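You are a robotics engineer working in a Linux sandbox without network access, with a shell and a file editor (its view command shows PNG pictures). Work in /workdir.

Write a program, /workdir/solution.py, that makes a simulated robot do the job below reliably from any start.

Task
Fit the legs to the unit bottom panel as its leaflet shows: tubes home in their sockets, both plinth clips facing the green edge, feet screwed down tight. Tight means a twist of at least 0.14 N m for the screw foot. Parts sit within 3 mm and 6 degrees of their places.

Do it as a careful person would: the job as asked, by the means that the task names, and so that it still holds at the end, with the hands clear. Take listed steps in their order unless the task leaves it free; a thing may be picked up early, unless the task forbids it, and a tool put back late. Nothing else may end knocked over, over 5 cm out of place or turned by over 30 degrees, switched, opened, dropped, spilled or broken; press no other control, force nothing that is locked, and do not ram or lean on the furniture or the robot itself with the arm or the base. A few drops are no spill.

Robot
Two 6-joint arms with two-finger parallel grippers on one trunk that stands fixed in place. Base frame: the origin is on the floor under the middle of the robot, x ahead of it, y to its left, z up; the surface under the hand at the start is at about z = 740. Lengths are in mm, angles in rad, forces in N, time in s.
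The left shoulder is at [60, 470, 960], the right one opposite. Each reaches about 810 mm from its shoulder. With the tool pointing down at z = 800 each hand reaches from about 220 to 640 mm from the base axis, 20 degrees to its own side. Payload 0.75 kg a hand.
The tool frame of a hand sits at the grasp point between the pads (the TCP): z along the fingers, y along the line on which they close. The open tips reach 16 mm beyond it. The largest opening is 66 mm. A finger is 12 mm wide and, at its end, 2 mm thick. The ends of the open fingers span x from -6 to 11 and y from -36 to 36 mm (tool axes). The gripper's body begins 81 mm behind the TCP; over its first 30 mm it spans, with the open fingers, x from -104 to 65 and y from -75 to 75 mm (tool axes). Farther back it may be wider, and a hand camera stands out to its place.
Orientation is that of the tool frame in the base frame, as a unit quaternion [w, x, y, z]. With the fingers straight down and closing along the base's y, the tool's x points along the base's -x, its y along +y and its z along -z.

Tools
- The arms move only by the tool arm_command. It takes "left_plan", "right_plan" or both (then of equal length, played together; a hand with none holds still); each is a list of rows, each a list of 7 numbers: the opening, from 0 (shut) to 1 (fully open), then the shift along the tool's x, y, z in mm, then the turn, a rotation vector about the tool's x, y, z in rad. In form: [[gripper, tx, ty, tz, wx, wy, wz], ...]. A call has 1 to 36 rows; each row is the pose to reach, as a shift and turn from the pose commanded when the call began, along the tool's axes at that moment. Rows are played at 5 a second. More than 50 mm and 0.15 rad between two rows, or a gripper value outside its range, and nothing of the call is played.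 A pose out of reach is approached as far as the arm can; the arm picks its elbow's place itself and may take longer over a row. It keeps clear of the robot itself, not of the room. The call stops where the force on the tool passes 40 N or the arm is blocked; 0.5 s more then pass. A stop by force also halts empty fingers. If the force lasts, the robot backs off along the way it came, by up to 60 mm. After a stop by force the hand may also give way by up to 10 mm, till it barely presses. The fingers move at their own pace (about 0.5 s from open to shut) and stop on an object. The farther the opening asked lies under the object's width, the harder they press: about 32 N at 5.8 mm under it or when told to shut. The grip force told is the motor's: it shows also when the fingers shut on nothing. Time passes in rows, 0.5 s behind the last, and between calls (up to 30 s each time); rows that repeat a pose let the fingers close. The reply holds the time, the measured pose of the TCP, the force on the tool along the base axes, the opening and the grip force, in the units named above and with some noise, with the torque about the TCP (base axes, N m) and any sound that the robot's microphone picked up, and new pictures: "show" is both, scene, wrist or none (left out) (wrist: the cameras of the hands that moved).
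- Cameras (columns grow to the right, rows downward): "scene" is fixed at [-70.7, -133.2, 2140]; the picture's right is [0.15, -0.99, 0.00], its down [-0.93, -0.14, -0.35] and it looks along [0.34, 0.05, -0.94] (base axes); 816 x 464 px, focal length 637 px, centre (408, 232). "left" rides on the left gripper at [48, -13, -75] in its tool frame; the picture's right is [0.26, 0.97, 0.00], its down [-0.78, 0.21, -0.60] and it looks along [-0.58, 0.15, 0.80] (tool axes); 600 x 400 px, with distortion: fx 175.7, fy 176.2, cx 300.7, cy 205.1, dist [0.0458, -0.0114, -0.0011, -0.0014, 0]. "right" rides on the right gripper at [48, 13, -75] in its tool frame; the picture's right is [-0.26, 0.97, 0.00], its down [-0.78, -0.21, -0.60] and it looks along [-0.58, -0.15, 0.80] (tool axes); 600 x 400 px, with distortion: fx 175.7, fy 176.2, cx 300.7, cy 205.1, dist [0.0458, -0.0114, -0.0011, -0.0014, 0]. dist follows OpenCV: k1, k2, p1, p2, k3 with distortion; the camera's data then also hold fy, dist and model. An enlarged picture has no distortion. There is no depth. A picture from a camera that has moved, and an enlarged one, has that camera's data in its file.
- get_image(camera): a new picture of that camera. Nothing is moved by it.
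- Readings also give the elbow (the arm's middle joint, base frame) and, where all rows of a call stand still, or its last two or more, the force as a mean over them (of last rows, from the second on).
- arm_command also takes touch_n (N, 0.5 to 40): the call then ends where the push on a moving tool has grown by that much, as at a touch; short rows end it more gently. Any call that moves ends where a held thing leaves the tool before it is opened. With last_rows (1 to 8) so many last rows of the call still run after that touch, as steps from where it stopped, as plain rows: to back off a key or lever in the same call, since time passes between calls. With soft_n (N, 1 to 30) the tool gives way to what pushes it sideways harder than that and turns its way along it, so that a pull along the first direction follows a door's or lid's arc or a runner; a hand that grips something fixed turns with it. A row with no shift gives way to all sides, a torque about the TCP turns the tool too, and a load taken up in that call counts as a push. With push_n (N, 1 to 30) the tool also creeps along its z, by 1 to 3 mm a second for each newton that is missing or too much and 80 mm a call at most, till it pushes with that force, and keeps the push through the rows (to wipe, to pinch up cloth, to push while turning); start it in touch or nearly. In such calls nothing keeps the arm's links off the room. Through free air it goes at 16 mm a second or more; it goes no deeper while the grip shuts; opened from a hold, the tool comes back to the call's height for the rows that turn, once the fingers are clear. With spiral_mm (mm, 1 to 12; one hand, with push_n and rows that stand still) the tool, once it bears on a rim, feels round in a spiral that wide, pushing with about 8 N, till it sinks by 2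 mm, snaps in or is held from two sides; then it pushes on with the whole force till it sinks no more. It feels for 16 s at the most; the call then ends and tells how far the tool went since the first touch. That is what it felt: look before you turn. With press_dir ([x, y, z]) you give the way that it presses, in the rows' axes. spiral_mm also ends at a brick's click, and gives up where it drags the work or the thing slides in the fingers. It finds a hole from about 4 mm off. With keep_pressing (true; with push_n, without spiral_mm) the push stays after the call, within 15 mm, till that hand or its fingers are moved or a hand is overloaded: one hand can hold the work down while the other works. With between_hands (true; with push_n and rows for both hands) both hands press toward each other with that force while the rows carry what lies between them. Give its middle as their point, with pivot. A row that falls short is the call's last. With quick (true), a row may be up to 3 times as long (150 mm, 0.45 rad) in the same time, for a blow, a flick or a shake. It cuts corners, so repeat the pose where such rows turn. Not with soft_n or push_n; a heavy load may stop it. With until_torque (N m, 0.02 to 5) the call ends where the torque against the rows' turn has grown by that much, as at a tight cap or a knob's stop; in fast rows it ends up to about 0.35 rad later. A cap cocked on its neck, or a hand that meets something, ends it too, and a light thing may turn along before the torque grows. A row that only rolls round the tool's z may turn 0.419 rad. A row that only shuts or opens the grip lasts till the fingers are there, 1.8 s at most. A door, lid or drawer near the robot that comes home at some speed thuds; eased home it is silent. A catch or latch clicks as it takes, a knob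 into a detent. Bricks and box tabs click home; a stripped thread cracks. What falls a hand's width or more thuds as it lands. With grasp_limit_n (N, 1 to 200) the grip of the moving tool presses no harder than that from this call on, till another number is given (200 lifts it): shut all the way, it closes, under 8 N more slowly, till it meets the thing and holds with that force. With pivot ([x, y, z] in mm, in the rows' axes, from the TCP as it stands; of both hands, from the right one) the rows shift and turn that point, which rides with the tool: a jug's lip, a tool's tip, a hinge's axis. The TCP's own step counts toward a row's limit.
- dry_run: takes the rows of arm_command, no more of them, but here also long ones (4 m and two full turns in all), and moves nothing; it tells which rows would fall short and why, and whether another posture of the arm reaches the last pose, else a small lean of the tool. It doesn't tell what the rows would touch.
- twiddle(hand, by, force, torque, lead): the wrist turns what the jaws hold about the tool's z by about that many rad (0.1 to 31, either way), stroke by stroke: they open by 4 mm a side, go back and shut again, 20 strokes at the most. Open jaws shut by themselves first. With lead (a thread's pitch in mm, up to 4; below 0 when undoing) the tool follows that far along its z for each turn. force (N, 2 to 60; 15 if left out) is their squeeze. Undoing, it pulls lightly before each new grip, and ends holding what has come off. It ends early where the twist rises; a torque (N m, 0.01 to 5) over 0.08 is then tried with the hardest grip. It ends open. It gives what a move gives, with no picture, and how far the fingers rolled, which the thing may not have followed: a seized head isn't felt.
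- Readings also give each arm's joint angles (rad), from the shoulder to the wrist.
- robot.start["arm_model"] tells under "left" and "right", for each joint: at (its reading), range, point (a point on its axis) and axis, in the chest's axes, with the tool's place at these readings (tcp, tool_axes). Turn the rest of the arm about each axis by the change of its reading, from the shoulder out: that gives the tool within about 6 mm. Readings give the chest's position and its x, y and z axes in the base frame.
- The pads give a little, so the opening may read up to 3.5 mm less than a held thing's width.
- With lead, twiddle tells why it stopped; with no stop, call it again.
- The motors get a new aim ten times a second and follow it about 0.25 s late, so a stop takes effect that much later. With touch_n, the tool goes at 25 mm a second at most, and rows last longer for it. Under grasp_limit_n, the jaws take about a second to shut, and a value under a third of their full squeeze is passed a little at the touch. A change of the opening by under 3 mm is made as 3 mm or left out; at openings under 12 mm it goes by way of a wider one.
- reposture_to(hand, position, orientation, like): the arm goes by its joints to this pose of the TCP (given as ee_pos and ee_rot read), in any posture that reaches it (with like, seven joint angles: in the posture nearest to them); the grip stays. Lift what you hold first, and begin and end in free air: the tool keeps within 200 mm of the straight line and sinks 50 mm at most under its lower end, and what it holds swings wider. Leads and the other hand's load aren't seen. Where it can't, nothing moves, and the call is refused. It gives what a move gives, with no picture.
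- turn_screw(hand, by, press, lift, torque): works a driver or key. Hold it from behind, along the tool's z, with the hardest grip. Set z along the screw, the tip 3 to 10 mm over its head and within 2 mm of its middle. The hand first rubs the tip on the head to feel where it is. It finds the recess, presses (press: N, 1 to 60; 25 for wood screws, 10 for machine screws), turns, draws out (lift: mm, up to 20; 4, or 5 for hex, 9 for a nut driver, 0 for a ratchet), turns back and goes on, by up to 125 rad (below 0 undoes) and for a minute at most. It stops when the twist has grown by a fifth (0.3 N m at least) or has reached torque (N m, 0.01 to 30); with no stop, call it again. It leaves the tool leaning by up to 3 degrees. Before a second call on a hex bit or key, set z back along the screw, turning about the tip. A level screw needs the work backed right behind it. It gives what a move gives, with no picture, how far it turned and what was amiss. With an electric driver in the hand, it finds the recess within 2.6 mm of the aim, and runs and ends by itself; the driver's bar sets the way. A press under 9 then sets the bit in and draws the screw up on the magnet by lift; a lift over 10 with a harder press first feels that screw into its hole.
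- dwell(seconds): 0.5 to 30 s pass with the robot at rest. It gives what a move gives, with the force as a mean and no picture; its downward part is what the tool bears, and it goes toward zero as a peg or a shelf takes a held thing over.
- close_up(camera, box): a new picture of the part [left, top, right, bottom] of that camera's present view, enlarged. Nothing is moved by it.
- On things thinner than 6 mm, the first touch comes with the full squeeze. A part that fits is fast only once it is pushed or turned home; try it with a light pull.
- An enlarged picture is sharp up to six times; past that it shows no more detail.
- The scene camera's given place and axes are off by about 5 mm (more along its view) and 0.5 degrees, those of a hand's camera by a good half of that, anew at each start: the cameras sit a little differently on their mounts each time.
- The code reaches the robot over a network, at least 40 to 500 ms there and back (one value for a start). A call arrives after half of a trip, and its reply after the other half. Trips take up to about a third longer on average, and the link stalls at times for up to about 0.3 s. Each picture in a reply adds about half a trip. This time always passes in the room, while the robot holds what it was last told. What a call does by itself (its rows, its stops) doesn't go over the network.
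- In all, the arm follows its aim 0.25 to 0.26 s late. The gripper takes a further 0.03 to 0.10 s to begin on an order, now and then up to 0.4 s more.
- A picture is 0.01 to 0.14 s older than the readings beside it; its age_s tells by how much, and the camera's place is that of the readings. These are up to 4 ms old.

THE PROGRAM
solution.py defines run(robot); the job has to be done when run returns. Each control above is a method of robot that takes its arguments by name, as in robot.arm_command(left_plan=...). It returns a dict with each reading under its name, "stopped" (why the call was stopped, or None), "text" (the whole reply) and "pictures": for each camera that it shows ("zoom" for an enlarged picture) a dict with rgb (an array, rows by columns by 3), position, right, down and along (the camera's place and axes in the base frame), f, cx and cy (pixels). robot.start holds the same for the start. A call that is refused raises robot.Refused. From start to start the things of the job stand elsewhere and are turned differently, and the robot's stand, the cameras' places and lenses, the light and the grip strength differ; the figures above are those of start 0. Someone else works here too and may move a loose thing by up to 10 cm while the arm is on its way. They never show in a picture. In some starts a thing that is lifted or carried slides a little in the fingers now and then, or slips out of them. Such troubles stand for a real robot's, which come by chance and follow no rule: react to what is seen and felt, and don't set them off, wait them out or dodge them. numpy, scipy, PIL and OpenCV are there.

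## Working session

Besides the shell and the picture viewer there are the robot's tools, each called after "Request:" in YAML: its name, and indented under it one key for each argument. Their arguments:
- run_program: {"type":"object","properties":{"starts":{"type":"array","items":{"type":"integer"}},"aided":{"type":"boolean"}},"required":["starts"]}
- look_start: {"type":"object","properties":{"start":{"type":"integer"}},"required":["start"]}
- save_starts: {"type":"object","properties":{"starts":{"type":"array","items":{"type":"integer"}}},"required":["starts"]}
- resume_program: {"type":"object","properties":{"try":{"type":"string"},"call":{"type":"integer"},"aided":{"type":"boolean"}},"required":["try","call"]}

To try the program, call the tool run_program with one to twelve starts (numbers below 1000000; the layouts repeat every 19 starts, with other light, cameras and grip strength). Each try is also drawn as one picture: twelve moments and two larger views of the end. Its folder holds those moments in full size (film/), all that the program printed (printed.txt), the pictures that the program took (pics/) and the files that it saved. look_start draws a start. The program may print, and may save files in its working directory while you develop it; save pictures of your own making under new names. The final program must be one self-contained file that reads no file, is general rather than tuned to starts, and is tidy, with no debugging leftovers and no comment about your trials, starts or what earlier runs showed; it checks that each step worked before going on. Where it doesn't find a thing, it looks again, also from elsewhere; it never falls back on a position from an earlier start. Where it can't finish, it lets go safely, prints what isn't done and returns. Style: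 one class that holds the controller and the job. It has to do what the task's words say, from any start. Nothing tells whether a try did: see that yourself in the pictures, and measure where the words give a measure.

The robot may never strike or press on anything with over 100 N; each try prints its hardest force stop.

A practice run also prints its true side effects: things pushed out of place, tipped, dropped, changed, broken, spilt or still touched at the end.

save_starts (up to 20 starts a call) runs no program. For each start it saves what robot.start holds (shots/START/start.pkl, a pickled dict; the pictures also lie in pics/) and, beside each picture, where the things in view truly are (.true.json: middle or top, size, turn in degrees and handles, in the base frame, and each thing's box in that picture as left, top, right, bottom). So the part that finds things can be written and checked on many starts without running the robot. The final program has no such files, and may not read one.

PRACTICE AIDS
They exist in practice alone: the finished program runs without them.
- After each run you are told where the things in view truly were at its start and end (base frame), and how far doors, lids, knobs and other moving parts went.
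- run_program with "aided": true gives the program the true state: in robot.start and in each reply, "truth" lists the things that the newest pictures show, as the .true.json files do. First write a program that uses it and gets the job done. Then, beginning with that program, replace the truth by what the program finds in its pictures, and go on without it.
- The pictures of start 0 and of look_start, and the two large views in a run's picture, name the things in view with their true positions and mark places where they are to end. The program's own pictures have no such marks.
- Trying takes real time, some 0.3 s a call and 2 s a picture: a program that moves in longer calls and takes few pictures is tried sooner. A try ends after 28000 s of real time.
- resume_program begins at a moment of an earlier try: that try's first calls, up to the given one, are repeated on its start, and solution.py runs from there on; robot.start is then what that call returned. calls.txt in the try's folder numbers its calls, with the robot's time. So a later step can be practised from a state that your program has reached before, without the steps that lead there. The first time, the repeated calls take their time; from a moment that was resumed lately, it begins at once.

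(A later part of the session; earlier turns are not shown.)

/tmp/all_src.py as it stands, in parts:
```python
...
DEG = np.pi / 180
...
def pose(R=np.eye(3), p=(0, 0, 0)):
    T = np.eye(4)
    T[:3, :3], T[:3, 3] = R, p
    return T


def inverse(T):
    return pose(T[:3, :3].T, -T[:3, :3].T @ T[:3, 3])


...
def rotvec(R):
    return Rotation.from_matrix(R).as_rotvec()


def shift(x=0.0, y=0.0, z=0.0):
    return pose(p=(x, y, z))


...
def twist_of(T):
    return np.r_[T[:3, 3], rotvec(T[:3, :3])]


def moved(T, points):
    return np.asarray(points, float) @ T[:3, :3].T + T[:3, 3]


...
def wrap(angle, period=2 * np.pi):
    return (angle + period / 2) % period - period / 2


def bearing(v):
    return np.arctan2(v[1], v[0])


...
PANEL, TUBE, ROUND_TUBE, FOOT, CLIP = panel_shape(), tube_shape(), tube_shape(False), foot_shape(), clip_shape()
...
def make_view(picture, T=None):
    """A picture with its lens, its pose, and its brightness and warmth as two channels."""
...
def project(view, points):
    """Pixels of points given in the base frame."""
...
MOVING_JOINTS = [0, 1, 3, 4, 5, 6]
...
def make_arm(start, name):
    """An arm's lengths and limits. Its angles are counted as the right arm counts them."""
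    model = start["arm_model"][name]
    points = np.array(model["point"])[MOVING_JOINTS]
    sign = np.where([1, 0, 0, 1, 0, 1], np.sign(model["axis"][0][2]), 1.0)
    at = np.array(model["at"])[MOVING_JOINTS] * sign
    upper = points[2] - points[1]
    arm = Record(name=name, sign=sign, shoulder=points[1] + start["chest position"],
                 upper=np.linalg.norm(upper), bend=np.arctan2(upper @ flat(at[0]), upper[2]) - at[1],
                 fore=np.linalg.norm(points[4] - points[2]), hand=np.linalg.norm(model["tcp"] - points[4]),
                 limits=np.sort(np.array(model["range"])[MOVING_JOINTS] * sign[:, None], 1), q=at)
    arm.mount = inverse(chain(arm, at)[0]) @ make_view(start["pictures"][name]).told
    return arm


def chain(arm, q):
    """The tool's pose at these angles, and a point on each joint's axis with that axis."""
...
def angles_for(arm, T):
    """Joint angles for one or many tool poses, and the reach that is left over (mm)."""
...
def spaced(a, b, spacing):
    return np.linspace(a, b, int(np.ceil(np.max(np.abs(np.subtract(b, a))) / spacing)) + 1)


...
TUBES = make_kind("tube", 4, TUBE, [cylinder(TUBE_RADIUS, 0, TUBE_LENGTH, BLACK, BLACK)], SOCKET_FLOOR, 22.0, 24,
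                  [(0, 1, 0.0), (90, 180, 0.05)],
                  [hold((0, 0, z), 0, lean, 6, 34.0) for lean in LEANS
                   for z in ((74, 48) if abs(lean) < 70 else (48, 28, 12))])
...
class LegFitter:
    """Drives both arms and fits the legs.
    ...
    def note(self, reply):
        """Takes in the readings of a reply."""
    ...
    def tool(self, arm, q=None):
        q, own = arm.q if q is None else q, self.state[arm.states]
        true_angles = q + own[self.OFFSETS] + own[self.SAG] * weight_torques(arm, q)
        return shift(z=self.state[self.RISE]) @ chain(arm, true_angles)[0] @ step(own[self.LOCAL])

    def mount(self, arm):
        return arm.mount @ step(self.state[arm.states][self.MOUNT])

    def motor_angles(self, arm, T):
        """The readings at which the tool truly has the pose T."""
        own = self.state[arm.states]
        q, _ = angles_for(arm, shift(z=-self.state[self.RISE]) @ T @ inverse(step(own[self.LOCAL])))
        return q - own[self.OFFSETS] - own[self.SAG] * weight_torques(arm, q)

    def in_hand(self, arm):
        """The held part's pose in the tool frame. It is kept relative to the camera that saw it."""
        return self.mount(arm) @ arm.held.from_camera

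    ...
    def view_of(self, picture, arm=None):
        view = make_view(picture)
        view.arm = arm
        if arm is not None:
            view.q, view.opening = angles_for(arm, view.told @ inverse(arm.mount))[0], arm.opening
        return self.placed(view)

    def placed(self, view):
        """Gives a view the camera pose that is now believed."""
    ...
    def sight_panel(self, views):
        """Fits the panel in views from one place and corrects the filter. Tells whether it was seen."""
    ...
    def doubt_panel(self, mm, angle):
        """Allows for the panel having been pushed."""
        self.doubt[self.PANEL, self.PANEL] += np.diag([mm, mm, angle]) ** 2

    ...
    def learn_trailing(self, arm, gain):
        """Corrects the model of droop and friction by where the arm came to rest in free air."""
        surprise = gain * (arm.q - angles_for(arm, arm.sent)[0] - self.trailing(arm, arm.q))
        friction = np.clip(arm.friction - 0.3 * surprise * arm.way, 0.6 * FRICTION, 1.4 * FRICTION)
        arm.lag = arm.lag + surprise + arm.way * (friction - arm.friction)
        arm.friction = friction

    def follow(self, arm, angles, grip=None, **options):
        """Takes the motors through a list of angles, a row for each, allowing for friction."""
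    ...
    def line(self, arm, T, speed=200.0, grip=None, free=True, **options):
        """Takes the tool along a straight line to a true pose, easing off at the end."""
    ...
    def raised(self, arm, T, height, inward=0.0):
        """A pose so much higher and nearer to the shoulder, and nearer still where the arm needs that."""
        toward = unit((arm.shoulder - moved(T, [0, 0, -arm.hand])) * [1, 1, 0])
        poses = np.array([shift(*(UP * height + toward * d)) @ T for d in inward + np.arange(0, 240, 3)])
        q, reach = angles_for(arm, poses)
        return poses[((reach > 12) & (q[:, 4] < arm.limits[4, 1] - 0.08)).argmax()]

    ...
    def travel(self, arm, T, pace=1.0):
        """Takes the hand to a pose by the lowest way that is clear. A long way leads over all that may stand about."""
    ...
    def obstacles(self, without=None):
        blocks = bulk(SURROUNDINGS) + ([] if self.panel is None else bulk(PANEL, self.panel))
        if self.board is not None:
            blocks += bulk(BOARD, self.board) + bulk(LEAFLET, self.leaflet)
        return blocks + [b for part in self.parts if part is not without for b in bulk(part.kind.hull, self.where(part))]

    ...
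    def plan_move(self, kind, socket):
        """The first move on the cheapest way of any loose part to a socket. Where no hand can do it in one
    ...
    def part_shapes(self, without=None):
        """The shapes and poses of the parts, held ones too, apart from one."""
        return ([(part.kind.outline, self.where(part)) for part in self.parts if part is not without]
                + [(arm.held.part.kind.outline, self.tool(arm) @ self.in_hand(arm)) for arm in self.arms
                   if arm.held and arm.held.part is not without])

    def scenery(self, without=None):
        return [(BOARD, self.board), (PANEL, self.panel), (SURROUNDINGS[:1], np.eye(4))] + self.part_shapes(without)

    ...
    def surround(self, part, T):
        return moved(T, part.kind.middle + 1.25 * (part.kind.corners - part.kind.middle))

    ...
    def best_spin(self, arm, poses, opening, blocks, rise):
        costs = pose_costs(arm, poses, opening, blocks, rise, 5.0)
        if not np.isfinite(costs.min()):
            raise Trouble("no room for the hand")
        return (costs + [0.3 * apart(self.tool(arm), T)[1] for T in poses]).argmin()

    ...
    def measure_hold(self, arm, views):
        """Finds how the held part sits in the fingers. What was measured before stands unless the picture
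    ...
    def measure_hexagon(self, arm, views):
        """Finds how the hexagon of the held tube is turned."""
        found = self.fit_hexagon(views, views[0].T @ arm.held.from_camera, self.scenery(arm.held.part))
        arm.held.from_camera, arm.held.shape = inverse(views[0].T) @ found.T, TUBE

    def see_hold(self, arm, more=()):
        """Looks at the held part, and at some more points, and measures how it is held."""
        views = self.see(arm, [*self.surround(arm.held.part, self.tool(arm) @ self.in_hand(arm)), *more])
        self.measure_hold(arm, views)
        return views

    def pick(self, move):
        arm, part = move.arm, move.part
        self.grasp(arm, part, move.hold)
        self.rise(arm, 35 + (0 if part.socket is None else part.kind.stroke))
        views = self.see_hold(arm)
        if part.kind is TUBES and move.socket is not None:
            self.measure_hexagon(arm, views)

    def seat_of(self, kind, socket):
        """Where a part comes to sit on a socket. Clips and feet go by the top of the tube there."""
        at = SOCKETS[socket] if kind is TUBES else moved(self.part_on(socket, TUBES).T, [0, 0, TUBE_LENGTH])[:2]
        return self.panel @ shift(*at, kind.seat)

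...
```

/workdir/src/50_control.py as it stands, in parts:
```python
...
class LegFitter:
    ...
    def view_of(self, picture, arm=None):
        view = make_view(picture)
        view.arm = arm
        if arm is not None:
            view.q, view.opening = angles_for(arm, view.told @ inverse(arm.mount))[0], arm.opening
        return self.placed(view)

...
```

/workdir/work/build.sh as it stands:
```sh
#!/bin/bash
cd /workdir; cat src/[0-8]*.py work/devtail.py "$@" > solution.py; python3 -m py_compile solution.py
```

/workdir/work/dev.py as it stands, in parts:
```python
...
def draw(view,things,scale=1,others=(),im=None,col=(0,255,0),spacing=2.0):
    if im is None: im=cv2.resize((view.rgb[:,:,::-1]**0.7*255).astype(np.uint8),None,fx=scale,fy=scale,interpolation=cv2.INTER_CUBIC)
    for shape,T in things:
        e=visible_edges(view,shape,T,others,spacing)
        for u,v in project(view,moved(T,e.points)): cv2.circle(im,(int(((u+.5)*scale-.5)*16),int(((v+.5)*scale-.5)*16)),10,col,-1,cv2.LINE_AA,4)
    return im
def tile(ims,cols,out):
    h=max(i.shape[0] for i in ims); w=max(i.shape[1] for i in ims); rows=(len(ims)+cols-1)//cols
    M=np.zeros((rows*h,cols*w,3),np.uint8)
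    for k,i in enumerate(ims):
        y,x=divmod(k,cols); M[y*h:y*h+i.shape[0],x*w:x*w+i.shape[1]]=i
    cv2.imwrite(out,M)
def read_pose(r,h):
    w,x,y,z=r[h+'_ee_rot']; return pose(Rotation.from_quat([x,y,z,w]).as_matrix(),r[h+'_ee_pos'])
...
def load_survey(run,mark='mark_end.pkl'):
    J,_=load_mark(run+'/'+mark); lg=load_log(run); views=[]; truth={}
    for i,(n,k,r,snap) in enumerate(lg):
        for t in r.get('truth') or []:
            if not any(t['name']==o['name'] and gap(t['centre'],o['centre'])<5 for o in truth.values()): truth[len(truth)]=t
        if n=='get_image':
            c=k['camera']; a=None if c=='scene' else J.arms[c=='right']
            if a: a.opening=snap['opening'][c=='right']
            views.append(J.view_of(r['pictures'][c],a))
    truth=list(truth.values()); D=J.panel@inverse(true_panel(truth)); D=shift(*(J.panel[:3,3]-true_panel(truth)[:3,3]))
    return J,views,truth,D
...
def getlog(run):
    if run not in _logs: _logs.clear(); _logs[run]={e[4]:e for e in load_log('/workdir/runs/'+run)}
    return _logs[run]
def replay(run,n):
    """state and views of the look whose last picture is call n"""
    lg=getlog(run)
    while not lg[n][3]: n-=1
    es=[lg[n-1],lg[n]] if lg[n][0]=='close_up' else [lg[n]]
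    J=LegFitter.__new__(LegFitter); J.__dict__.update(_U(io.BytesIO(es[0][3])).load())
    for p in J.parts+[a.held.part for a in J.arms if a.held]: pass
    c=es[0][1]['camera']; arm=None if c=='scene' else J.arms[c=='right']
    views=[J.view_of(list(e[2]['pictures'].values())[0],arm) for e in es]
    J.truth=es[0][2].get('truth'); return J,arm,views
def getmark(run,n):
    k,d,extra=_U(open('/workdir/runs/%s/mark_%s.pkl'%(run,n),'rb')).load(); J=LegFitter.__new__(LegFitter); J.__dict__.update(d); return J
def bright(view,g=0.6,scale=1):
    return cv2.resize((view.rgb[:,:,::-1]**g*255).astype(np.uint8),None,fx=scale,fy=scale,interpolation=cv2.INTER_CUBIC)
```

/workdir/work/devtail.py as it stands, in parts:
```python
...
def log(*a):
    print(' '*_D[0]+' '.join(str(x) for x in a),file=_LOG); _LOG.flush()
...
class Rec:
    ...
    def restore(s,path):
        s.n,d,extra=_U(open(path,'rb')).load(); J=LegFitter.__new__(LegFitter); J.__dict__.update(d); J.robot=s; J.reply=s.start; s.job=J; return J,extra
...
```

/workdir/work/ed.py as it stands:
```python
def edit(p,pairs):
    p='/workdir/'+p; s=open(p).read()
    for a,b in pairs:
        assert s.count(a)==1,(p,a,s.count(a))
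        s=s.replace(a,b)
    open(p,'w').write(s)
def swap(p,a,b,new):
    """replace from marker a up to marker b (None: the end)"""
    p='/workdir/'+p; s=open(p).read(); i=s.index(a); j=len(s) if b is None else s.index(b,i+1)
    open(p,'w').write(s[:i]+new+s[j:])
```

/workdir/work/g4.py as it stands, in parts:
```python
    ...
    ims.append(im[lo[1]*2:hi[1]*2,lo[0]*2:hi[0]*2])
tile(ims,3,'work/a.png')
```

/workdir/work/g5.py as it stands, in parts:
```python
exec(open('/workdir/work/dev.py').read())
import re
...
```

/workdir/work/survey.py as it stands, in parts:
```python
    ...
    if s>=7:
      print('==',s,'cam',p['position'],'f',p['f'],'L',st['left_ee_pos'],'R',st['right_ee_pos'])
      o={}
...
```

```bash
cd /workdir
cat > work/x1.py <<'EOF'

def run_up(J,arm,T,on=0.0,speed=25):
    q=J.motor_angles(arm,T); top=J.motor_angles(arm,shift(z=12)@T); way=np.where(q>top,1,-1)
    top=q-way*np.maximum(np.abs(q-top),0.008)
    rows=[(arm.q+top)/2,top,top]+[top+(q-top)*s for s in (0.3,0.6,0.85,1)]
    rows+=[J.motor_angles(arm,shift(z=-d)@T) for d in (spaced(0,on,2.5)[1:] if on else [])]
    ok=J.follow(arm,rows+rows[-1:])
    if not on: J.learn_trailing(arm,1.0)
def experiment(rb):
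    J,_=rb.restore(MARK)
    m=J.plan_move(TUBES,SOCK); J.pick(m); arm=m.arm; part=arm.held.part
    spins=TUBES.spins[::4]
    goals=lambda: J.seat_of(TUBES,SOCK)@spins@inverse(J.in_hand(arm))
    spin=J.best_spin(arm,goals(),44,J.obstacles(),37)
    J.travel(arm,J.raised(arm,goals()[spin],42))
    look=lambda: J.see_hold(arm,J.surround(part,shift(z=11)@goals()[spin]@J.in_hand(arm)))
    look()
    def where():
        d=inverse(J.seat_of(TUBES,SOCK))@J.tool(arm)@J.in_hand(arm); return np.r_[d[:3,3]-[0,0,22],d[:2,2]/DEG,wrap(bearing(d[:3,0])/DEG,60)].round(2).tolist()
    for k in range(5):
        run_up(J,arm,shift(z=22+15)@goals()[spin]); log('X runup',where())
    T=J.tool(arm)
    for d in (1,2,3,5,8):
        J.follow(arm,[J.motor_angles(arm,shift(z=-d)@T)]); log('X on',d,where())
    for k in range(3):
        run_up(J,arm,shift(z=22+15)@goals()[spin],on=6); log('X through',where())
    for k in range(2):
        run_up(J,arm,shift(z=22+3)@goals()[spin]); log('X low',where()); look(); log('X seen',where())
    for k,(x,y) in enumerate([(0,0)]+[(r*np.cos(a),r*np.sin(a)) for r in (1,2) for a in np.arange(8)*np.pi/4]):
        G=J.panel[:3,:3]@[x,y,25]
        run_up(J,arm,shift(*G)@goals()[spin]); a=where()
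        run_up(J,arm,shift(*G)@goals()[spin],on=8); log('X try %.1f %.1f'%(x,y),a[:3],where()[:3],arm.force)
        J.line(arm,shift(z=34)@goals()[spin],60)
        if k%4==0: look()
MARK,SOCK='/workdir/runs/016_start13/mark_135.pkl',2
EOF
work/build.sh work/x1.py
```

```text
(no output)
```

Request:
resume_program:
  try: "016_start13"
  call: 135
  aided: true

```text
start 13: the program ran to its end; ended at 344 s after 92 calls; force stops 0; side effects: plinth leg1 is still touched; picture: runs/017_start13/film.png
truly, at the start (base frame, mm): unit bottom panel middle [397.0, 113.0, 773.0], turned -91.0 degrees; leg tube middle [271.0, 507.0, 797.0], turned -65.0 degrees; leg tube middle [254.0, 344.0, 797.0], turned 34.0 degrees; leg tube middle [388.0, 494.0, 797.0], turned 89.0 degrees; leg tube middle [452.0, 480.0, 797.0], turned -2.0 degrees; plinth clip middle [582.0, 402.0, 765.0], turned 94.0 degrees; plinth clip middle [312.0, 427.0, 765.0], turned 149.0 degrees; screw foot middle [371.0, -278.0, 771.0], turned 163.0 degrees; screw foot middle [259.0, -260.0, 771.0], turned 20.0 degrees; screw foot middle [503.0, -139.0, 771.0], turned 65.0 degrees; screw foot middle [274.0, -144.0, 771.0], turned -45.0 degrees; unit legs kit board middle [387.0, 113.0, 758.0], turned -91.0 degrees; unit legs leaflet middle [679.0, 32.0, 873.0], turned -90.0 degrees
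truly, at the end (base frame, mm): unit bottom panel middle [395.0, 116.0, 773.0], turned -91.0 degrees; leg tube middle [271.0, 507.0, 797.0], turned -65.0 degrees; leg tube middle [474.0, 223.0, 856.0], turned 27.0 degrees; leg tube middle [319.0, 12.0, 823.0], turned 90.0 degrees; leg tube middle [469.0, 10.0, 823.0], turned 29.0 degrees; plinth clip middle [582.0, 402.0, 765.0], turned 94.0 degrees; plinth clip middle [312.0, 427.0, 765.0], turned 149.0 degrees; screw foot middle [371.0, -278.0, 771.0], turned 163.0 degrees; screw foot middle [259.0, -260.0, 771.0], turned 20.0 degrees; screw foot middle [503.0, -139.0, 771.0], turned 65.0 degrees; screw foot middle [273.0, -144.0, 771.0], turned -45.0 degrees; unit legs kit board middle [387.0, 113.0, 758.0], turned -91.0 degrees; unit legs leaflet middle [679.0, 32.0, 873.0], turned -90.0 degrees
truly, parts that move: brown mailer right inner wall turns from 90 (shut) to 0 (open) degrees: 0 at the start, 0 to 0 on the way, 0 at the end; brown mailer right wall top turns from 90 (shut) to 0 (open) degrees: 0 at the start, 0 to 0 on the way, 0 at the end; brown mailer right back ear turns from 90 (shut) to 0 (open) degrees: 0 at the start, 0 to 0 on the way, 0 at the end; brown mailer right outer wall turns from 90 (shut) to 0 (open) degrees: -0 at the start, -0 to -0 on the way, -0 at the end
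```

```bash
cd /workdir; grep "^X\|hold\|Error" runs/017_start13/log.txt | sed 's/  */ /g' | cut -c1-110
```

```text
hold 0.76/362 [-0.3 -4. 1.8 -0.4 -0.9 0. ] err[-2.7 -1.1 0. ] tilt 1/1 yawerr -4.2
hold 0.95/331 [-0.1 0. -0. 0. 0. 0. ] err[-1.6 1. -0.2] tilt 0/1 yawerr 0.5
X runup [1.09, -0.3, 16.55, -0.19, -0.05, 0.35]
X runup [-0.13, 0.05, 15.18, 0.1, 0.16, -0.31]
X runup [-0.21, -0.24, 15.26, -0.05, -0.07, 0.11]
X runup [0.48, 0.13, 14.68, 0.05, 0.07, -0.15]
X runup [0.01, 0.11, 14.76, -0.23, -0.15, 0.28]
X on 1 [-0.63, 0.07, 13.65, -0.13, -0.22, 0.24]
X on 2 [-0.15, 0.01, 12.88, -0.31, -0.15, 0.05]
X on 3 [-0.37, -0.48, 11.99, -0.21, -0.08, 0.11]
X on 5 [-0.14, -0.44, 10.71, -0.17, 0.16, 0.51]
X on 8 [-1.34, 1.0, 5.8, 0.2, -0.11, 0.1]
X through [-0.35, -0.14, 9.64, 0.01, 0.01, -0.13]
X through [-0.61, -0.75, 9.65, 0.31, 0.26, -0.25]
X through [0.19, -0.66, 9.28, 0.03, 0.04, -0.3]
X low [-0.51, -0.49, 4.17, 0.14, 0.23, 0.08]
hold 0.93/321 [-0. 0. -0. 0. 0. 0.] err[-0.7 1.2 0.4] tilt 0/0 yawerr 0.7
X seen [-0.46, -0.57, 4.28, 0.1, 0.14, 0.09]
X low [0.44, 0.21, 2.54, -0.24, -0.2, -0.21]
hold 0.94/320 [ 0. -0. -0. -0. 0. 0.] err[-1.3 0.4 -0.3] tilt 0/1 yawerr 0.4
X seen [0.64, 0.5, 2.52, -0.21, -0.21, -0.21]
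X try 0.0 0.0 [0.05, 0.29, 3.05] [-1.46, -2.85, -4.7] [ 1.1 -0.7 2.2]
hold 0.91/329 [-0. -0.1 0. -0. 0. 0. ] err[-1.4 1.2 -0.1] tilt 0/1 yawerr 0.4
X try 1.0 0.0 [0.69, -0.41, 3.26] [1.68, -2.16, 0.18] [2. 0.6 8.9]
X try 0.7 0.7 [2.01, 1.13, 3.58] [0.19, -2.22, 0.33] [-0.7 0.3 8.8]
X try 0.0 1.0 [-0.54, 0.16, 2.83] [0.6, -0.81, 0.02] [ 2. -0.7 8.7]
X try -0.7 0.7 [-0.37, 1.11, 2.93] [-0.61, -1.89, -0.1] [1.8 0.4 8.2]
hold 0.92/296 [ 2.8 4.6 0.5 4.3 -2.6 -0. ] err[-1.1 0.5 -0.3] tilt 4/5 yawerr 1.6
X try -1.0 0.0 [-0.35, -0.9, 3.3] [-1.97, -3.26, -4.27] [ 1.6 -0.6 1.5]
X try -0.7 -0.7 [-0.42, -0.67, 2.56] [-1.66, -3.29, -4.52] [0.8 0.4 1.1]
X try -0.0 -1.0 [0.86, -0.79, 3.59] [-1.49, -3.79, -4.57] [ 0.2 -0.5 2.3]
X try 0.7 -0.7 [0.81, -0.72, 1.68] [0.97, -2.77, 0.52] [-1.4 0.6 7.5]
hold 0.92/303 [ 0.4 0.4 0. 0.3 -0.2 -0. ] err[-0.8 0.2 0.5] tilt 0/1 yawerr 1.4
X try 2.0 0.0 [2.88, -0.68, 3.75] [1.23, -3.42, 0.94] [0.2 0.7 9.1]
X try 1.4 1.4 [1.27, 1.49, 3.42] [0.91, -0.92, 0.69] [0.8 0.2 8. ]
X try 0.0 2.0 [0.0, 1.36, 2.98] [0.29, 0.05, 0.28] [1.5 0.4 9.1]
X try -1.4 1.4 [-0.86, 1.33, 2.88] [-1.33, -0.52, 0.22] [-1.2 1.7 7.9]
hold 0.95/256 [ 2.2 3.6 0.3 3.1 -2.1 -0. ] err[-0.8 1.1 -0. ] tilt 3/5 yawerr 2.5
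X try -2.0 0.0 [-2.09, -0.28, 2.15] [-2.51, -1.44, 0.54] [-1.8 1.8 8. ]
X try -1.4 -1.4 [-1.71, -2.27, 3.37] [0.08, -3.1, 0.17] [-0.6 0.7 8. ]
X try -0.0 -2.0 [1.4, -1.6, 3.19] [-0.41, -3.18, 0.27] [ 1.8 -0.3 8.7]
X try 1.4 -1.4 [1.44, -1.37, 3.78] [1.82, -2.76, 0.32] [-0.4 2.5 8.4]
hold 0.77/279 [ 0.5 0.7 -0.1 0.4 -0.3 0. ] err[-1.6 0.3 0.1] tilt 0/5 yawerr 2.7
```

```bash
cd /workdir && grep "panel" runs/017_start13/log.txt | head -8; cat > work/v4.py <<'EOF'
exec(open('/workdir/work/dev.py').read())
ims=[]
for a in sys.argv[1:]:
    run,n=a.split(':'); J,arm,views=replay(run,int(n)); J.sight_panel(views); z=views[-1]
    p=arm.held.part; T=J.tool(arm)@J.in_hand(arm)
    c=project(z,T[:3,3]).astype(int); r=130; S=3
    im=bright(z,0.45,S); raw=im.copy()
    draw(z,[(p.kind.shape,T)],scale=S,im=im,others=J.scenery(p),spacing=1.5)
    draw(z,[(PANEL,J.panel)],scale=S,im=im,others=J.part_shapes(),col=(0,0,255),spacing=1.5)
    for i in (raw,im): ims.append(i[max(0,c[1]-r)*S:(c[1]+r)*S,max(0,c[0]-r)*S:(c[0]+r)*S])
tile(ims,2,'work/a.png')
EOF
python3 work/v4.py 017_start13:$(grep -B2 "X seen" runs/017_start13/log.txt | grep panel | tail -1 | sed 's/#\([0-9]*\).*/\1/')
```

```text
#138 panel True 0.96/740 [-0.6 -0.3  1.  -0.2  0.1 -0. ]
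#144 panel True 0.95/649 [ 0.3 -0.8  0.9 -0.1 -0.1 -0.1]
#147 panel True 0.92/963 [ 0.3 -0.7 -0.2 -0.1  0.1  0. ]
#163 panel True 0.93/817 [-0.1  0.1  0.  -0.1  0.  -0. ]
#166 panel True 0.90/791 [-0.2 -0.4  0.  -0.  -0.  -0. ]
#171 panel True 0.92/899 [-0.   0.1 -0.1 -0.   0.  -0. ]
#185 panel True 0.89/916 [-0.  -0.1 -0.1 -0.   0.   0. ]
#199 panel True 0.92/961 [ 0.1 -0.2 -0.4 -0.1  0.   0. ]
```

View /workdir/work/a.png

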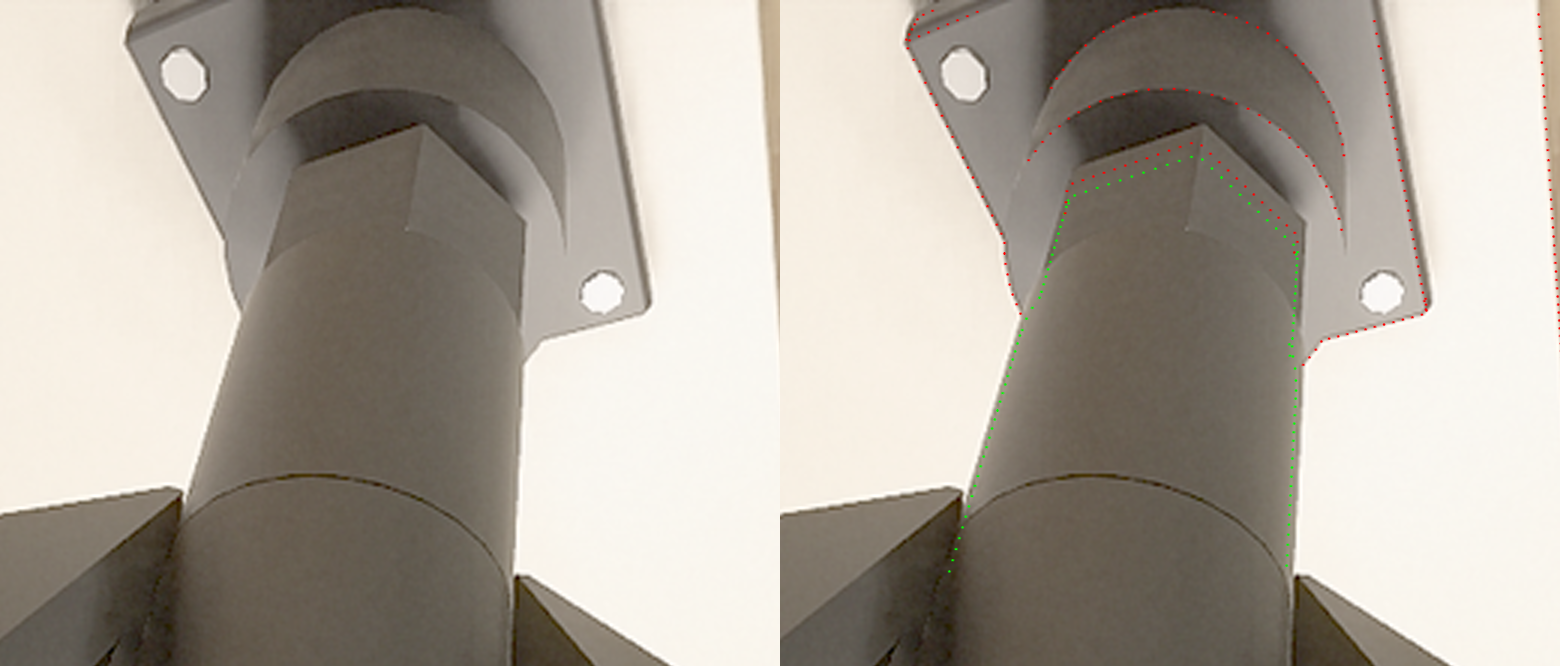

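```bash
cd /workdir && cat > work/v5.py <<'EOF'
exec(open('/workdir/work/dev.py').read())
ims=[]
for a in sys.argv[1:]:
    run,n=a.split(':'); J,arm,views=replay(run,int(n)); J.sight_panel(views); z=views[-1]
    p=arm.held.part; S=1.5
    im=bright(z,0.45,S); ims.append(im.copy())
    draw(z,[(arm.held.shape,J.tool(arm)@J.in_hand(arm))],scale=S,im=im,others=J.scenery(p),spacing=1.5,col=(255,0,0))
    J.measure_hold(arm,views); draw(z,[(arm.held.shape,J.tool(arm)@J.in_hand(arm))],scale=S,im=im,others=J.scenery(p),spacing=1.5,col=(0,0,255))
    J.measure_hexagon(arm,views)
    draw(z,[(p.kind.shape,J.tool(arm)@J.in_hand(arm))],scale=S,im=im,others=J.scenery(p),spacing=1.5)
    ims.append(im)
tile(ims,2,'work/a.png')
EOF
cat >> work/dev.py <<'EOF'
for _n in ('trace','trace2','trace3','trace4','trace5'): setattr(LegFitter,_n,lambda *a:None)
EOF
python3 work/v5.py 017_start13:144
```

```text
(no output)
```

View /workdir/work/a.png

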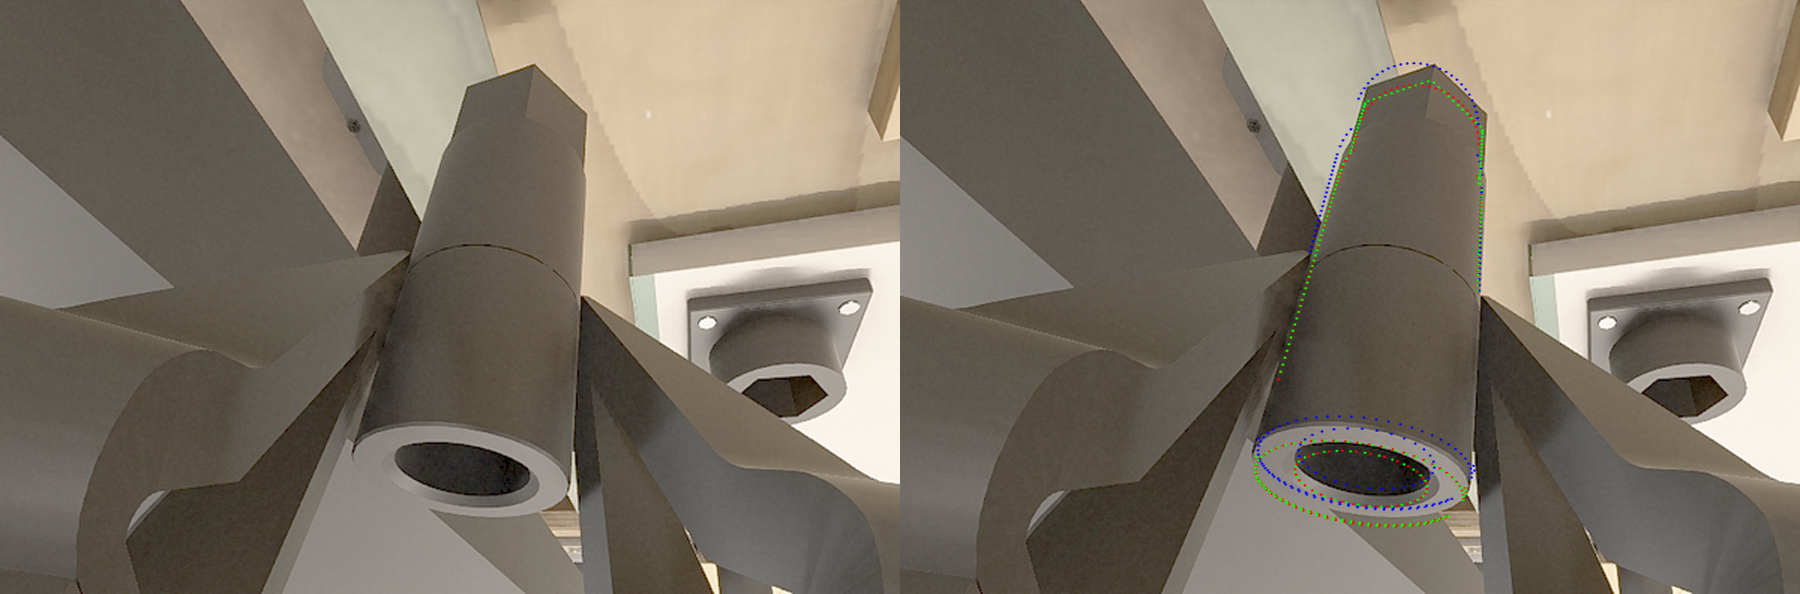

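```bash
cd /workdir && python3 - <<'EOF'
exec(open('/workdir/work/dev.py').read())
for run in ('016_start13','016_start0','016_start14','016_start2'):
    lg=getlog(run); ns=[n for n in lg if lg[n][0]=='get_image' and lg[n][1]['camera']!='scene']
    for side in ('left','right'):
        D=[]
        for n in [n for n in ns if lg[n][1]['camera']==side][::3]:
            J,arm,v=replay(run,n); D.append(twist_of(inverse(chain(arm,arm.q)[0])@chain(arm,v[0].q)[0])*[1,1,1,57,57,57])
        print(run,side,np.mean(D,0),np.std(D,0), 'mount',arm.mount[:3,3])
st=lg[0][2]; print(st['arm_model']['left']['at'],st['left_joint angles'],st['arm_model']['left']['tcp'],st['left_ee_pos'],[k for k in st['pictures']['left']], list(lg[ns[0]][2].keys()))
EOF
```

```text
016_start13 left [ 1.97  0.18 -0.16 -0.05  0.06 -0.02] [1.09 0.87 0.42 0.04 0.05 0.05] mount [ 46.73 -11.98 -73.42]
016_start13 right [-0.22  0.05  0.38 -0.    0.04 -0.01] [0.36 0.22 0.18 0.04 0.03 0.03] mount [ 47.99  13.04 -75.06]
016_start0 left [-0.38  0.8   0.24  0.05  0.01  0.05] [0.39 0.58 0.29 0.05 0.03 0.03] mount [ 47.7  -14.31 -73.33]
016_start0 right [ 0.16  0.01  0.17 -0.   -0.03  0.03] [0.22 0.24 0.22 0.03 0.03 0.05] mount [ 47.72  12.4  -75.17]
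016_start14 left [ 1.19  0.74 -0.03  0.01 -0.01 -0.02] [0.67 0.88 0.34 0.04 0.04 0.05] mount [ 46.84 -12.97 -73.59]
016_start14 right [ 0.1  -0.31  0.18 -0.02  0.01  0.03] [0.3  0.25 0.17 0.03 0.04 0.03] mount [ 47.79  13.16 -74.95]
016_start2 left [-1.02  0.31  0.21  0.05 -0.02 -0.01] [0.75 0.9  0.3  0.05 0.05 0.06] mount [ 49.15 -14.06 -73.65]
016_start2 right [ 0.2  -0.06 -0.03  0.01 -0.01  0.01] [0.37 0.11 0.39 0.03 0.04 0.04] mount [ 48.16  12.38 -74.8 ]
[0.37525, 0.04328, 0.0, 1.77081, 0.00105, 1.34966, 0.37245] [0.375, 0.044, 0.0, 1.772, 0.002, 1.349, 0.372] [394.2, 338.2, 25.1] [394.2, 338.2, 985.0] ['position', 'right', 'down', 'along', 'f', 'cx', 'cy', 'fy', 'dist', 'model', 'age_s', 'rgb'] ['stopped', 'text', 'taken', 'truth', 'pictures']
```

```bash
cd /workdir && python3 - <<'EOF'
exec(open('/workdir/work/dev.py').read())
np.set_printoptions(precision=3)
for run in ('016_start13','016_start2'):
    lg=getlog(run); st=lg[0][2]; J=LegFitter(Record(start=st))
    for arm in J.arms:
        m=st['arm_model'][arm.name]
        if run[-1]=='3': print(np.array(m['point']),np.array(m['axis']),st['chest position'],arm.upper,arm.fore,arm.hand,arm.bend)
        D=[];M=[];last=st
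        for n,e in lg.items():
            r=e[2]
            if arm.name+'_ee_pos' in r:
                last=r; q=np.array(r[arm.name+'_joint angles'])[MOVING_JOINTS]*arm.sign
                T=chain(arm,q)[0]; D.append(np.r_[T[:3,3]-r[arm.name+'_ee_pos'],rotvec(T[:3,:3]@read_pose(r,arm.name)[:3,:3].T)*57])
            if e[0]=='get_image' and e[1]['camera']==arm.name:
                v=make_view(r['pictures'][arm.name]); q=np.array(last[arm.name+'_joint angles'])[MOVING_JOINTS]*arm.sign
                M.append(twist_of(inverse(pose(chain(arm,q)[0][:3,:3],last[arm.name+'_ee_pos']))@v.told)*[1,1,1,57,57,57])
        print(run,arm.name,np.mean(D,0),np.std(D,0)); print('   mount',np.mean(M,0),np.std(M,0), twist_of(inverse(read_pose(st,arm.name))@make_view(st['pictures'][arm.name]).told)*[1,1,1,57,57,57])
print(st['pictures']['left']['right'],st['pictures']['left']['position'],st['left_ee_rot'])
EOF
```

```text
[[ 60.  470.  -48. ]
 [ 60.  470.    0. ]
 [ 60.  470.    0. ]
 [ 83.9 462.4 304.8]
 [274.4 402.  296. ]
 [369.6 371.8 291.7]
 [367.7 372.4 186.9]] [[ 0.     0.    -1.   ]
 [ 0.302  0.953  0.   ]
 [ 0.     0.     0.   ]
 [ 0.302  0.953  0.   ]
 [-0.952  0.302  0.044]
 [ 0.302  0.953 -0.001]
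 [ 0.018 -0.005  1.   ]] [-0.0, 0.1, 960.0] 305.8300344962869 300.0074332412449 199.83368084484655 0.19589611687058728
016_start13 left [-0.046  0.094 -0.064  0.016 -0.    -0.045] [0.307 0.28  0.352 0.067 0.077 0.066]
   mount [ 48.62  -11.775 -73.636 -31.09  -23.85   71.954] [1.066 0.769 0.461 0.06  0.061 0.054] [ 46.807 -11.749 -73.541 -31.03  -23.943  71.905]
[[  60.  -470.   -48.1]
 [  60.  -470.     0. ]
 [  60.  -470.     0. ]
 [ 167.  -232.1  159.7]
 [ 247.1  -54.1  203.3]
 [ 287.1   34.9  225.2]
 [ 285.9   32.6  120.5]] [[ 0.     0.     1.   ]
 [-0.912  0.41   0.   ]
 [ 0.     0.     0.   ]
 [-0.912  0.41   0.   ]
 [ 0.4    0.89   0.218]
 [-0.912  0.41   0.002]
 [-0.012 -0.022 -1.   ]] [-0.0, 0.1, 960.0] 305.8586274735437 300.0054332841324 199.75953043597193 0.19590201681348185
016_start13 right [-0.134  0.103 -0.12  -0.022  0.052  0.033] [0.166 0.164 0.185 0.056 0.057 0.049]
   mount [ 47.779  13.086 -74.752 -25.602 -33.231 100.228] [0.394 0.394 0.257 0.054 0.075 0.053] [ 48.094  13.077 -75.1   -25.577 -33.299 100.143]
016_start2 left [ 0.157 -0.063 -0.043  0.019  0.004 -0.054] [0.269 0.242 0.344 0.062 0.083 0.064]
   mount [ 48.053 -13.804 -73.361 -30.977 -23.895  72.071] [0.703 0.73  0.226 0.067 0.059 0.056] [ 48.956 -14.251 -73.822 -31.019 -23.768  72.176]
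016_start2 right [-0.108 -0.041 -0.034  0.038  0.05   0.029] [0.189 0.193 0.214 0.053 0.067 0.058]
   mount [ 48.359  12.402 -74.921 -25.554 -33.264 100.374] [0.341 0.193 0.263 0.078 0.058 0.057] [ 48.149  12.129 -74.913 -25.585 -33.155 100.417]
[-0.253  0.968  0.013] [ 346.7  323.6 1059.7] [-0.01, 0.001, 1.0, 0.003]
```

```bash
cd /workdir
cat > work/h1.py <<'EOF'
exec(open('/workdir/work/dev.py').read())
run=sys.argv[1]; lg=getlog(run); ns=[n for n in lg if lg[n][0]=='get_image' and lg[n][1]['camera']!='scene'][:48]
for mode in ('told','arm'):
    J=LegFitter(Record(start=lg[0][2])); D=[]; last=0
    for n in ns:
        for k in range(last+1,n):
            if 'left_ee_pos' in lg[k][2]: J.note(lg[k][2])
        last=n
        K,a,_=replay(run,n); arm=J.arms[a.name=='right']; J.parts=K.parts; arm.held=a.held
        if n==ns[0]: J.panel=K.panel.copy(); J.doubt_panel(20,.1)
        if n==ns[8]: J.panel=J.panel if J.panel[:3,0]@K.panel[:3,0]>0 else None
        es=[lg[n]]+([lg[n+1]] if lg[n+1][0]=='close_up' else [])
        views=[J.view_of(list(e[2]['pictures'].values())[0],arm) for e in es]
        for v in views:
            v.q=arm.q if mode=='arm' else angles_for(arm,v.told@inverse(arm.mount))[0]; J.placed(v)
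        if n>ns[8]: J.doubt_panel(0.5,.003)
        before=inverse(views[0].T)@J.panel
        if J.sight_panel(views) and n>ns[8]:
            d=before@inverse(inverse(views[0].T)@J.panel); D.append(np.r_[moved(d,[0,0,130])-[0,0,130],rotvec(d[:3,:3])*57])
        for b in J.arms: b.held=None
    print(run,mode,np.sqrt(np.mean(np.square(D),0)),np.median(np.abs(D),0),'mount',[J.mount(a)[:3,3] for a in J.arms])
EOF
(python3 work/h1.py 016_start13 & python3 work/h1.py 016_start0; wait) 2>&1 | sed 's/array//g'
```

```text
016_start0 told [0.56 0.55 0.84 0.09 0.15 0.2 ] [0.37 0.25 0.31 0.05 0.07 0.05] mount [([ 45.23, -14.04, -71.32]), ([ 49.2,   8.6, -73.4])]
016_start0 arm [0.64 0.54 0.74 0.1  0.13 0.19] [0.38 0.29 0.33 0.06 0.07 0.07] mount [([ 45.55, -12.74, -72.34]), ([ 49.46,   9.27, -73.28])]
016_start13 told [0.4  0.64 0.42 0.1  0.06 0.05] [0.28 0.28 0.31 0.05 0.03 0.02] mount [([ 48.78,  -7.96, -74.28]), ([ 47.01,   7.99, -76.95])]
016_start13 arm [0.49 0.59 0.41 0.12 0.07 0.05] [0.35 0.27 0.28 0.07 0.04 0.04] mount [([ 50.07,  -8.94, -75.58]), ([ 47.44,   7.11, -77.02])]
```

```bash
cd /workdir && cat > /tmp/e.py <<'EOF'
exec(open('/workdir/work/ed.py').read())
edit('src/50_control.py',[("angles_for(arm, view.told @ inverse(arm.mount))[0], arm.opening","arm.q, arm.opening")])
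EOF
python3 /tmp/e.py; python3 - <<'EOF'
exec(open('/workdir/work/dev.py').read())
ims=[]
for run in ('016_start13','016_start0','016_start14'):
    lg=getlog(run); ns=[n for n in lg if lg[n][0]=='get_image' and lg[n][1]['camera']!='scene']
    for n in (ns[3],ns[7]):
        J,arm,v=replay(run,n); v=v[0]; S=3
        E=getmark(run,'end'); im=bright(v,0.5,S)
        for M,col in ((arm.mount,(0,0,255)),(E.mount(E.arms[arm.name=='right']),(0,255,0))):
            v.T=M
            for k in (-1,1):
                for p in ([6,k*33,16],[-6,k*33,16],[0,k*33,0]):
                    u=project(v,np.array(p,float)); cv2.circle(im,tuple(((u+.5)*S).astype(int)),3,col,-1)
        ims.append(im[170*S:290*S,190*S:410*S])
tile(ims,2,'work/a.png')
EOF
```

```text
(no output)
```

View /workdir/work/a.png

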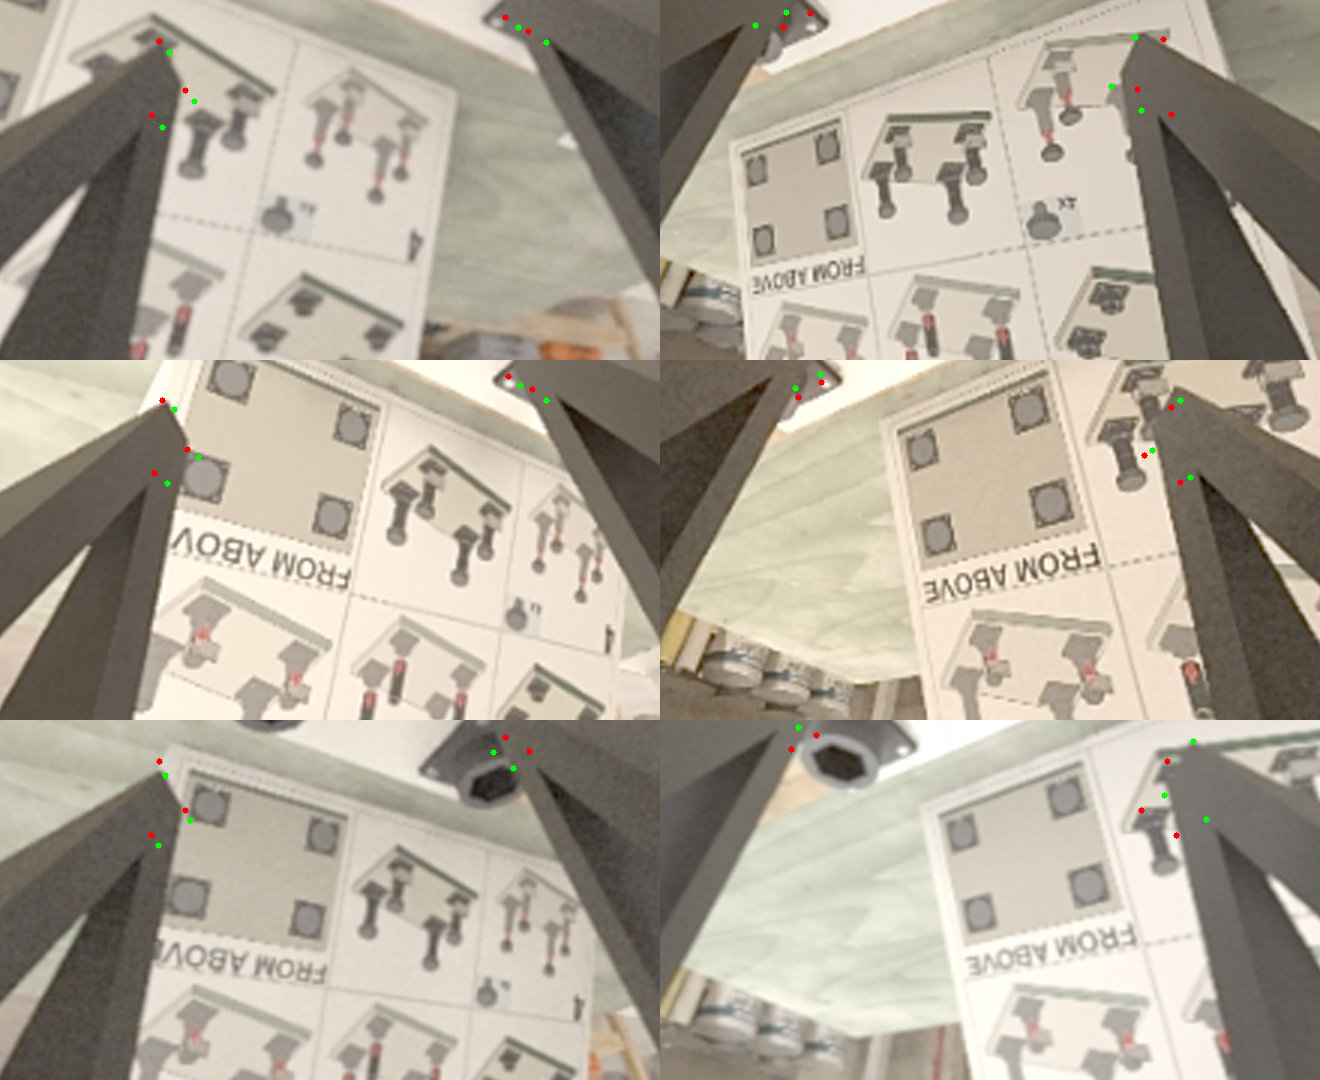

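```bash
cd /workdir && cat runs/016*/log.txt | grep -o "panel \(True\|False\) [0-9.]*/[0-9]*" | awk '{split($3,a,"/"); if(a[2]>=70) h[int(a[1]*20)]++} END{for(k in h) print k/20,h[k]}' | sort -n | tr '\n' ';'; echo; grep "panel .* 0\.[1-7][0-9]/[0-9][0-9][0-9]" runs/016_start{0,13,14}/log.txt | sed 's/  */ /g; s/runs.//; s/log.txt//' | cut -c1-90; grep -B3 "TROUBLE #217" runs/016_start0/log.txt | cut -c1-100; cat work/g1.py work/g2.py
```

```text
0.25 1;0.3 1;0.35 1;0.5 1;0.55 3;0.65 2;0.7 3;0.75 7;0.8 22;0.85 98;0.9 153;0.95 48;1 1;
016_start0/:#5 panel True 0.58/298 [-13.3 7.1 -4.5 -0.8 3.6 1.9]
016_start0/:#7 panel True 0.74/218 [ 3.7 -8.3 -2.6 -0.6 -1.2 -0.7]
016_start0/: #156 panel True 0.78/329 [-1.3 -0.5 0.7 -0. -0. 0. ]
016_start0/: #238 panel True 0.74/706 [ 0.3 0.5 -0.1 -0. -0.1 -0. ]
016_start0/: #476 panel True 0.77/241 [ 1. -3.4 -0.2 -0.1 -0. 0. ]
016_start0/: #483 panel True 0.76/165 [ 0.2 -0.3 0.8 0.1 -0. 0. ]
016_start13/:#5 panel True 0.59/308 [-2.5 12.7 -3.5 -2.3 0.9 2.4]
016_start13/: #446 panel True 0.59/601 [-1.1 -1.6 -2.7 -0.2 0. -0.1]
016_start13/: #451 panel False 0.31/309 [-1.5 0.3 0.1 0. -0.1 0.1]
016_start13/: #466 panel True 0.78/759 [-1.5 1.6 -0.1 0.3 0.5 0.7]
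016_start14/:#5 panel True 0.79/280 [14.3 -5.6 -8.3 -0.1 -1.1 2.4]
016_start14/:#14 panel False 0.51/221 [-4.3 -6.2 -5.6 -2.2 0.2 3.2]
016_start14/: #523 panel True 0.76/698 [-0. -0.2 -0.2 -0.1 -0. -0. ]
 put #214
  #217 panel False 1.00/51 [-0.3  0.9  0.2  0.1  0.   0. ]
  hold 0.66/284 [-0.2 -0.1 -0.4  0.1  0.1 -0. ] err[-0.9  2.1 -0.8] tilt 0/1
TROUBLE #217 the panel is not where it was
# gathers tube close-ups: (view, T, others, kind of look)
exec(open('/workdir/work/dev.py').read())
import re
data=[]
for run in ('015_start0','015_start14','015_start3'):
    lines=open('/workdir/runs/%s/log.txt'%run).read().split('\n')
    for i,l in enumerate(lines):
        m=re.match(r' *#(\d+) panel',l)
        if not m: continue
        n=int(m.group(1)); nxt=lines[i+1].split()
        if 'hex' in lines[i+2] or nxt[:2]==['refit','tube']:
            J,arm,views=replay(run,n); J.sight_panel(views); z=views[-1]
            if arm.held: p=arm.held.part; T=J.tool(arm)@J.in_hand(arm); prior=carried_doubt(p.kind,inverse(J.in_hand(arm)),SLIDE)
            else:
                p=min([p for p in J.parts if p.kind is TUBES],key=lambda p:np.linalg.norm(project(z,moved(J.where(p),p.kind.middle))-z.size/2)); T=J.where(p); prior=level_doubt(TUBES,T,4,.1,.005)
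            prior[5,5]=.3**2; rng=np.random.default_rng(0); L=np.linalg.cholesky(prior); oth=J.scenery(p)
            fs=[fit([z],TUBE,T,prior,oth,(16,8,4,2),1.5,T@step(.5*L@rng.standard_normal(6))) for k in range(10)]
            f=max(fs,key=lambda f:f.share); z.arm=None; print(run,n,bool(arm.held),p.socket,round(f.share,2),flush=True)
            data.append((z,T,prior,f.T,[o for o in oth if gap(o[1][:3,3],T[:3,3])<200 or len(o[0]) in(1,3,9)],bool(arm.held),p.socket))
pickle.dump(data,open('/tmp/tubes.pkl','wb'))
exec(open('/workdir/work/dev.py').read())
data=pickle.load(open('/tmp/tubes.pkl','rb'))
def shape(p):
    return [prism(polygon(p['rh'],6),p['z0'],p['hl'],BLACK,BLACK), cylinder(p['R'],p['hl'],p['L'],BLACK_TOP,BLACK,(polygon(p['rb'],32),HOLE,p['db']),bevel=p['bv'])]
poses=[d[3] for d in data]
def score(p,keep=False):
    sh=shape(p); tot=[]
    for k,(z,T,prior,_,oth,held,sock) in enumerate(data):
        f=fit([z],sh,T,prior,oth,(3,2),2.0,poses[k]); e=visible_edges(z,sh,f.T,oth,1.0)
        tg,nm,st=match_edges(z,e,f.T,3); miss=((tg-project(z,moved(f.T,e.points)))*nm).sum(1)
        tot.append(np.mean(np.exp(-miss**2/2/.8**2)*np.clip(st/.1,0,1)))
        if keep: poses[k]=f.T
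    return np.mean(tot)
p=dict(rh=17,hl=22,R=17,L=96,rb=10.8,db=1.5,bv=.35,z0=1.5); score(p,True); score(p,True); best=score(p,True); print(best,flush=True)
for it,g in enumerate((1,.6,.3)):
    for k,d in dict(z0=.6,rb=.3,db=.5,bv=.3,rh=.3).items():
        for s in (1,-1):
            n=0
            while True:
                q=dict(p); q[k]=round(p[k]+s*d*g,2)
                if q[k]<=0: break
                sc=score(q)
                if sc<=best: break
                p=q; best=score(p,True); n+=1
            if n: break
    print(p,round(best,3),flush=True)
print('seated z',np.round([(inverse(d[4][1][1])@F)[2,3] for d,F in zip(data,poses) if d[6] is not None],1))
print('standing z',np.round([F[2,3] for d,F in zip(data,poses) if d[6] is None and not d[5]],1))
```

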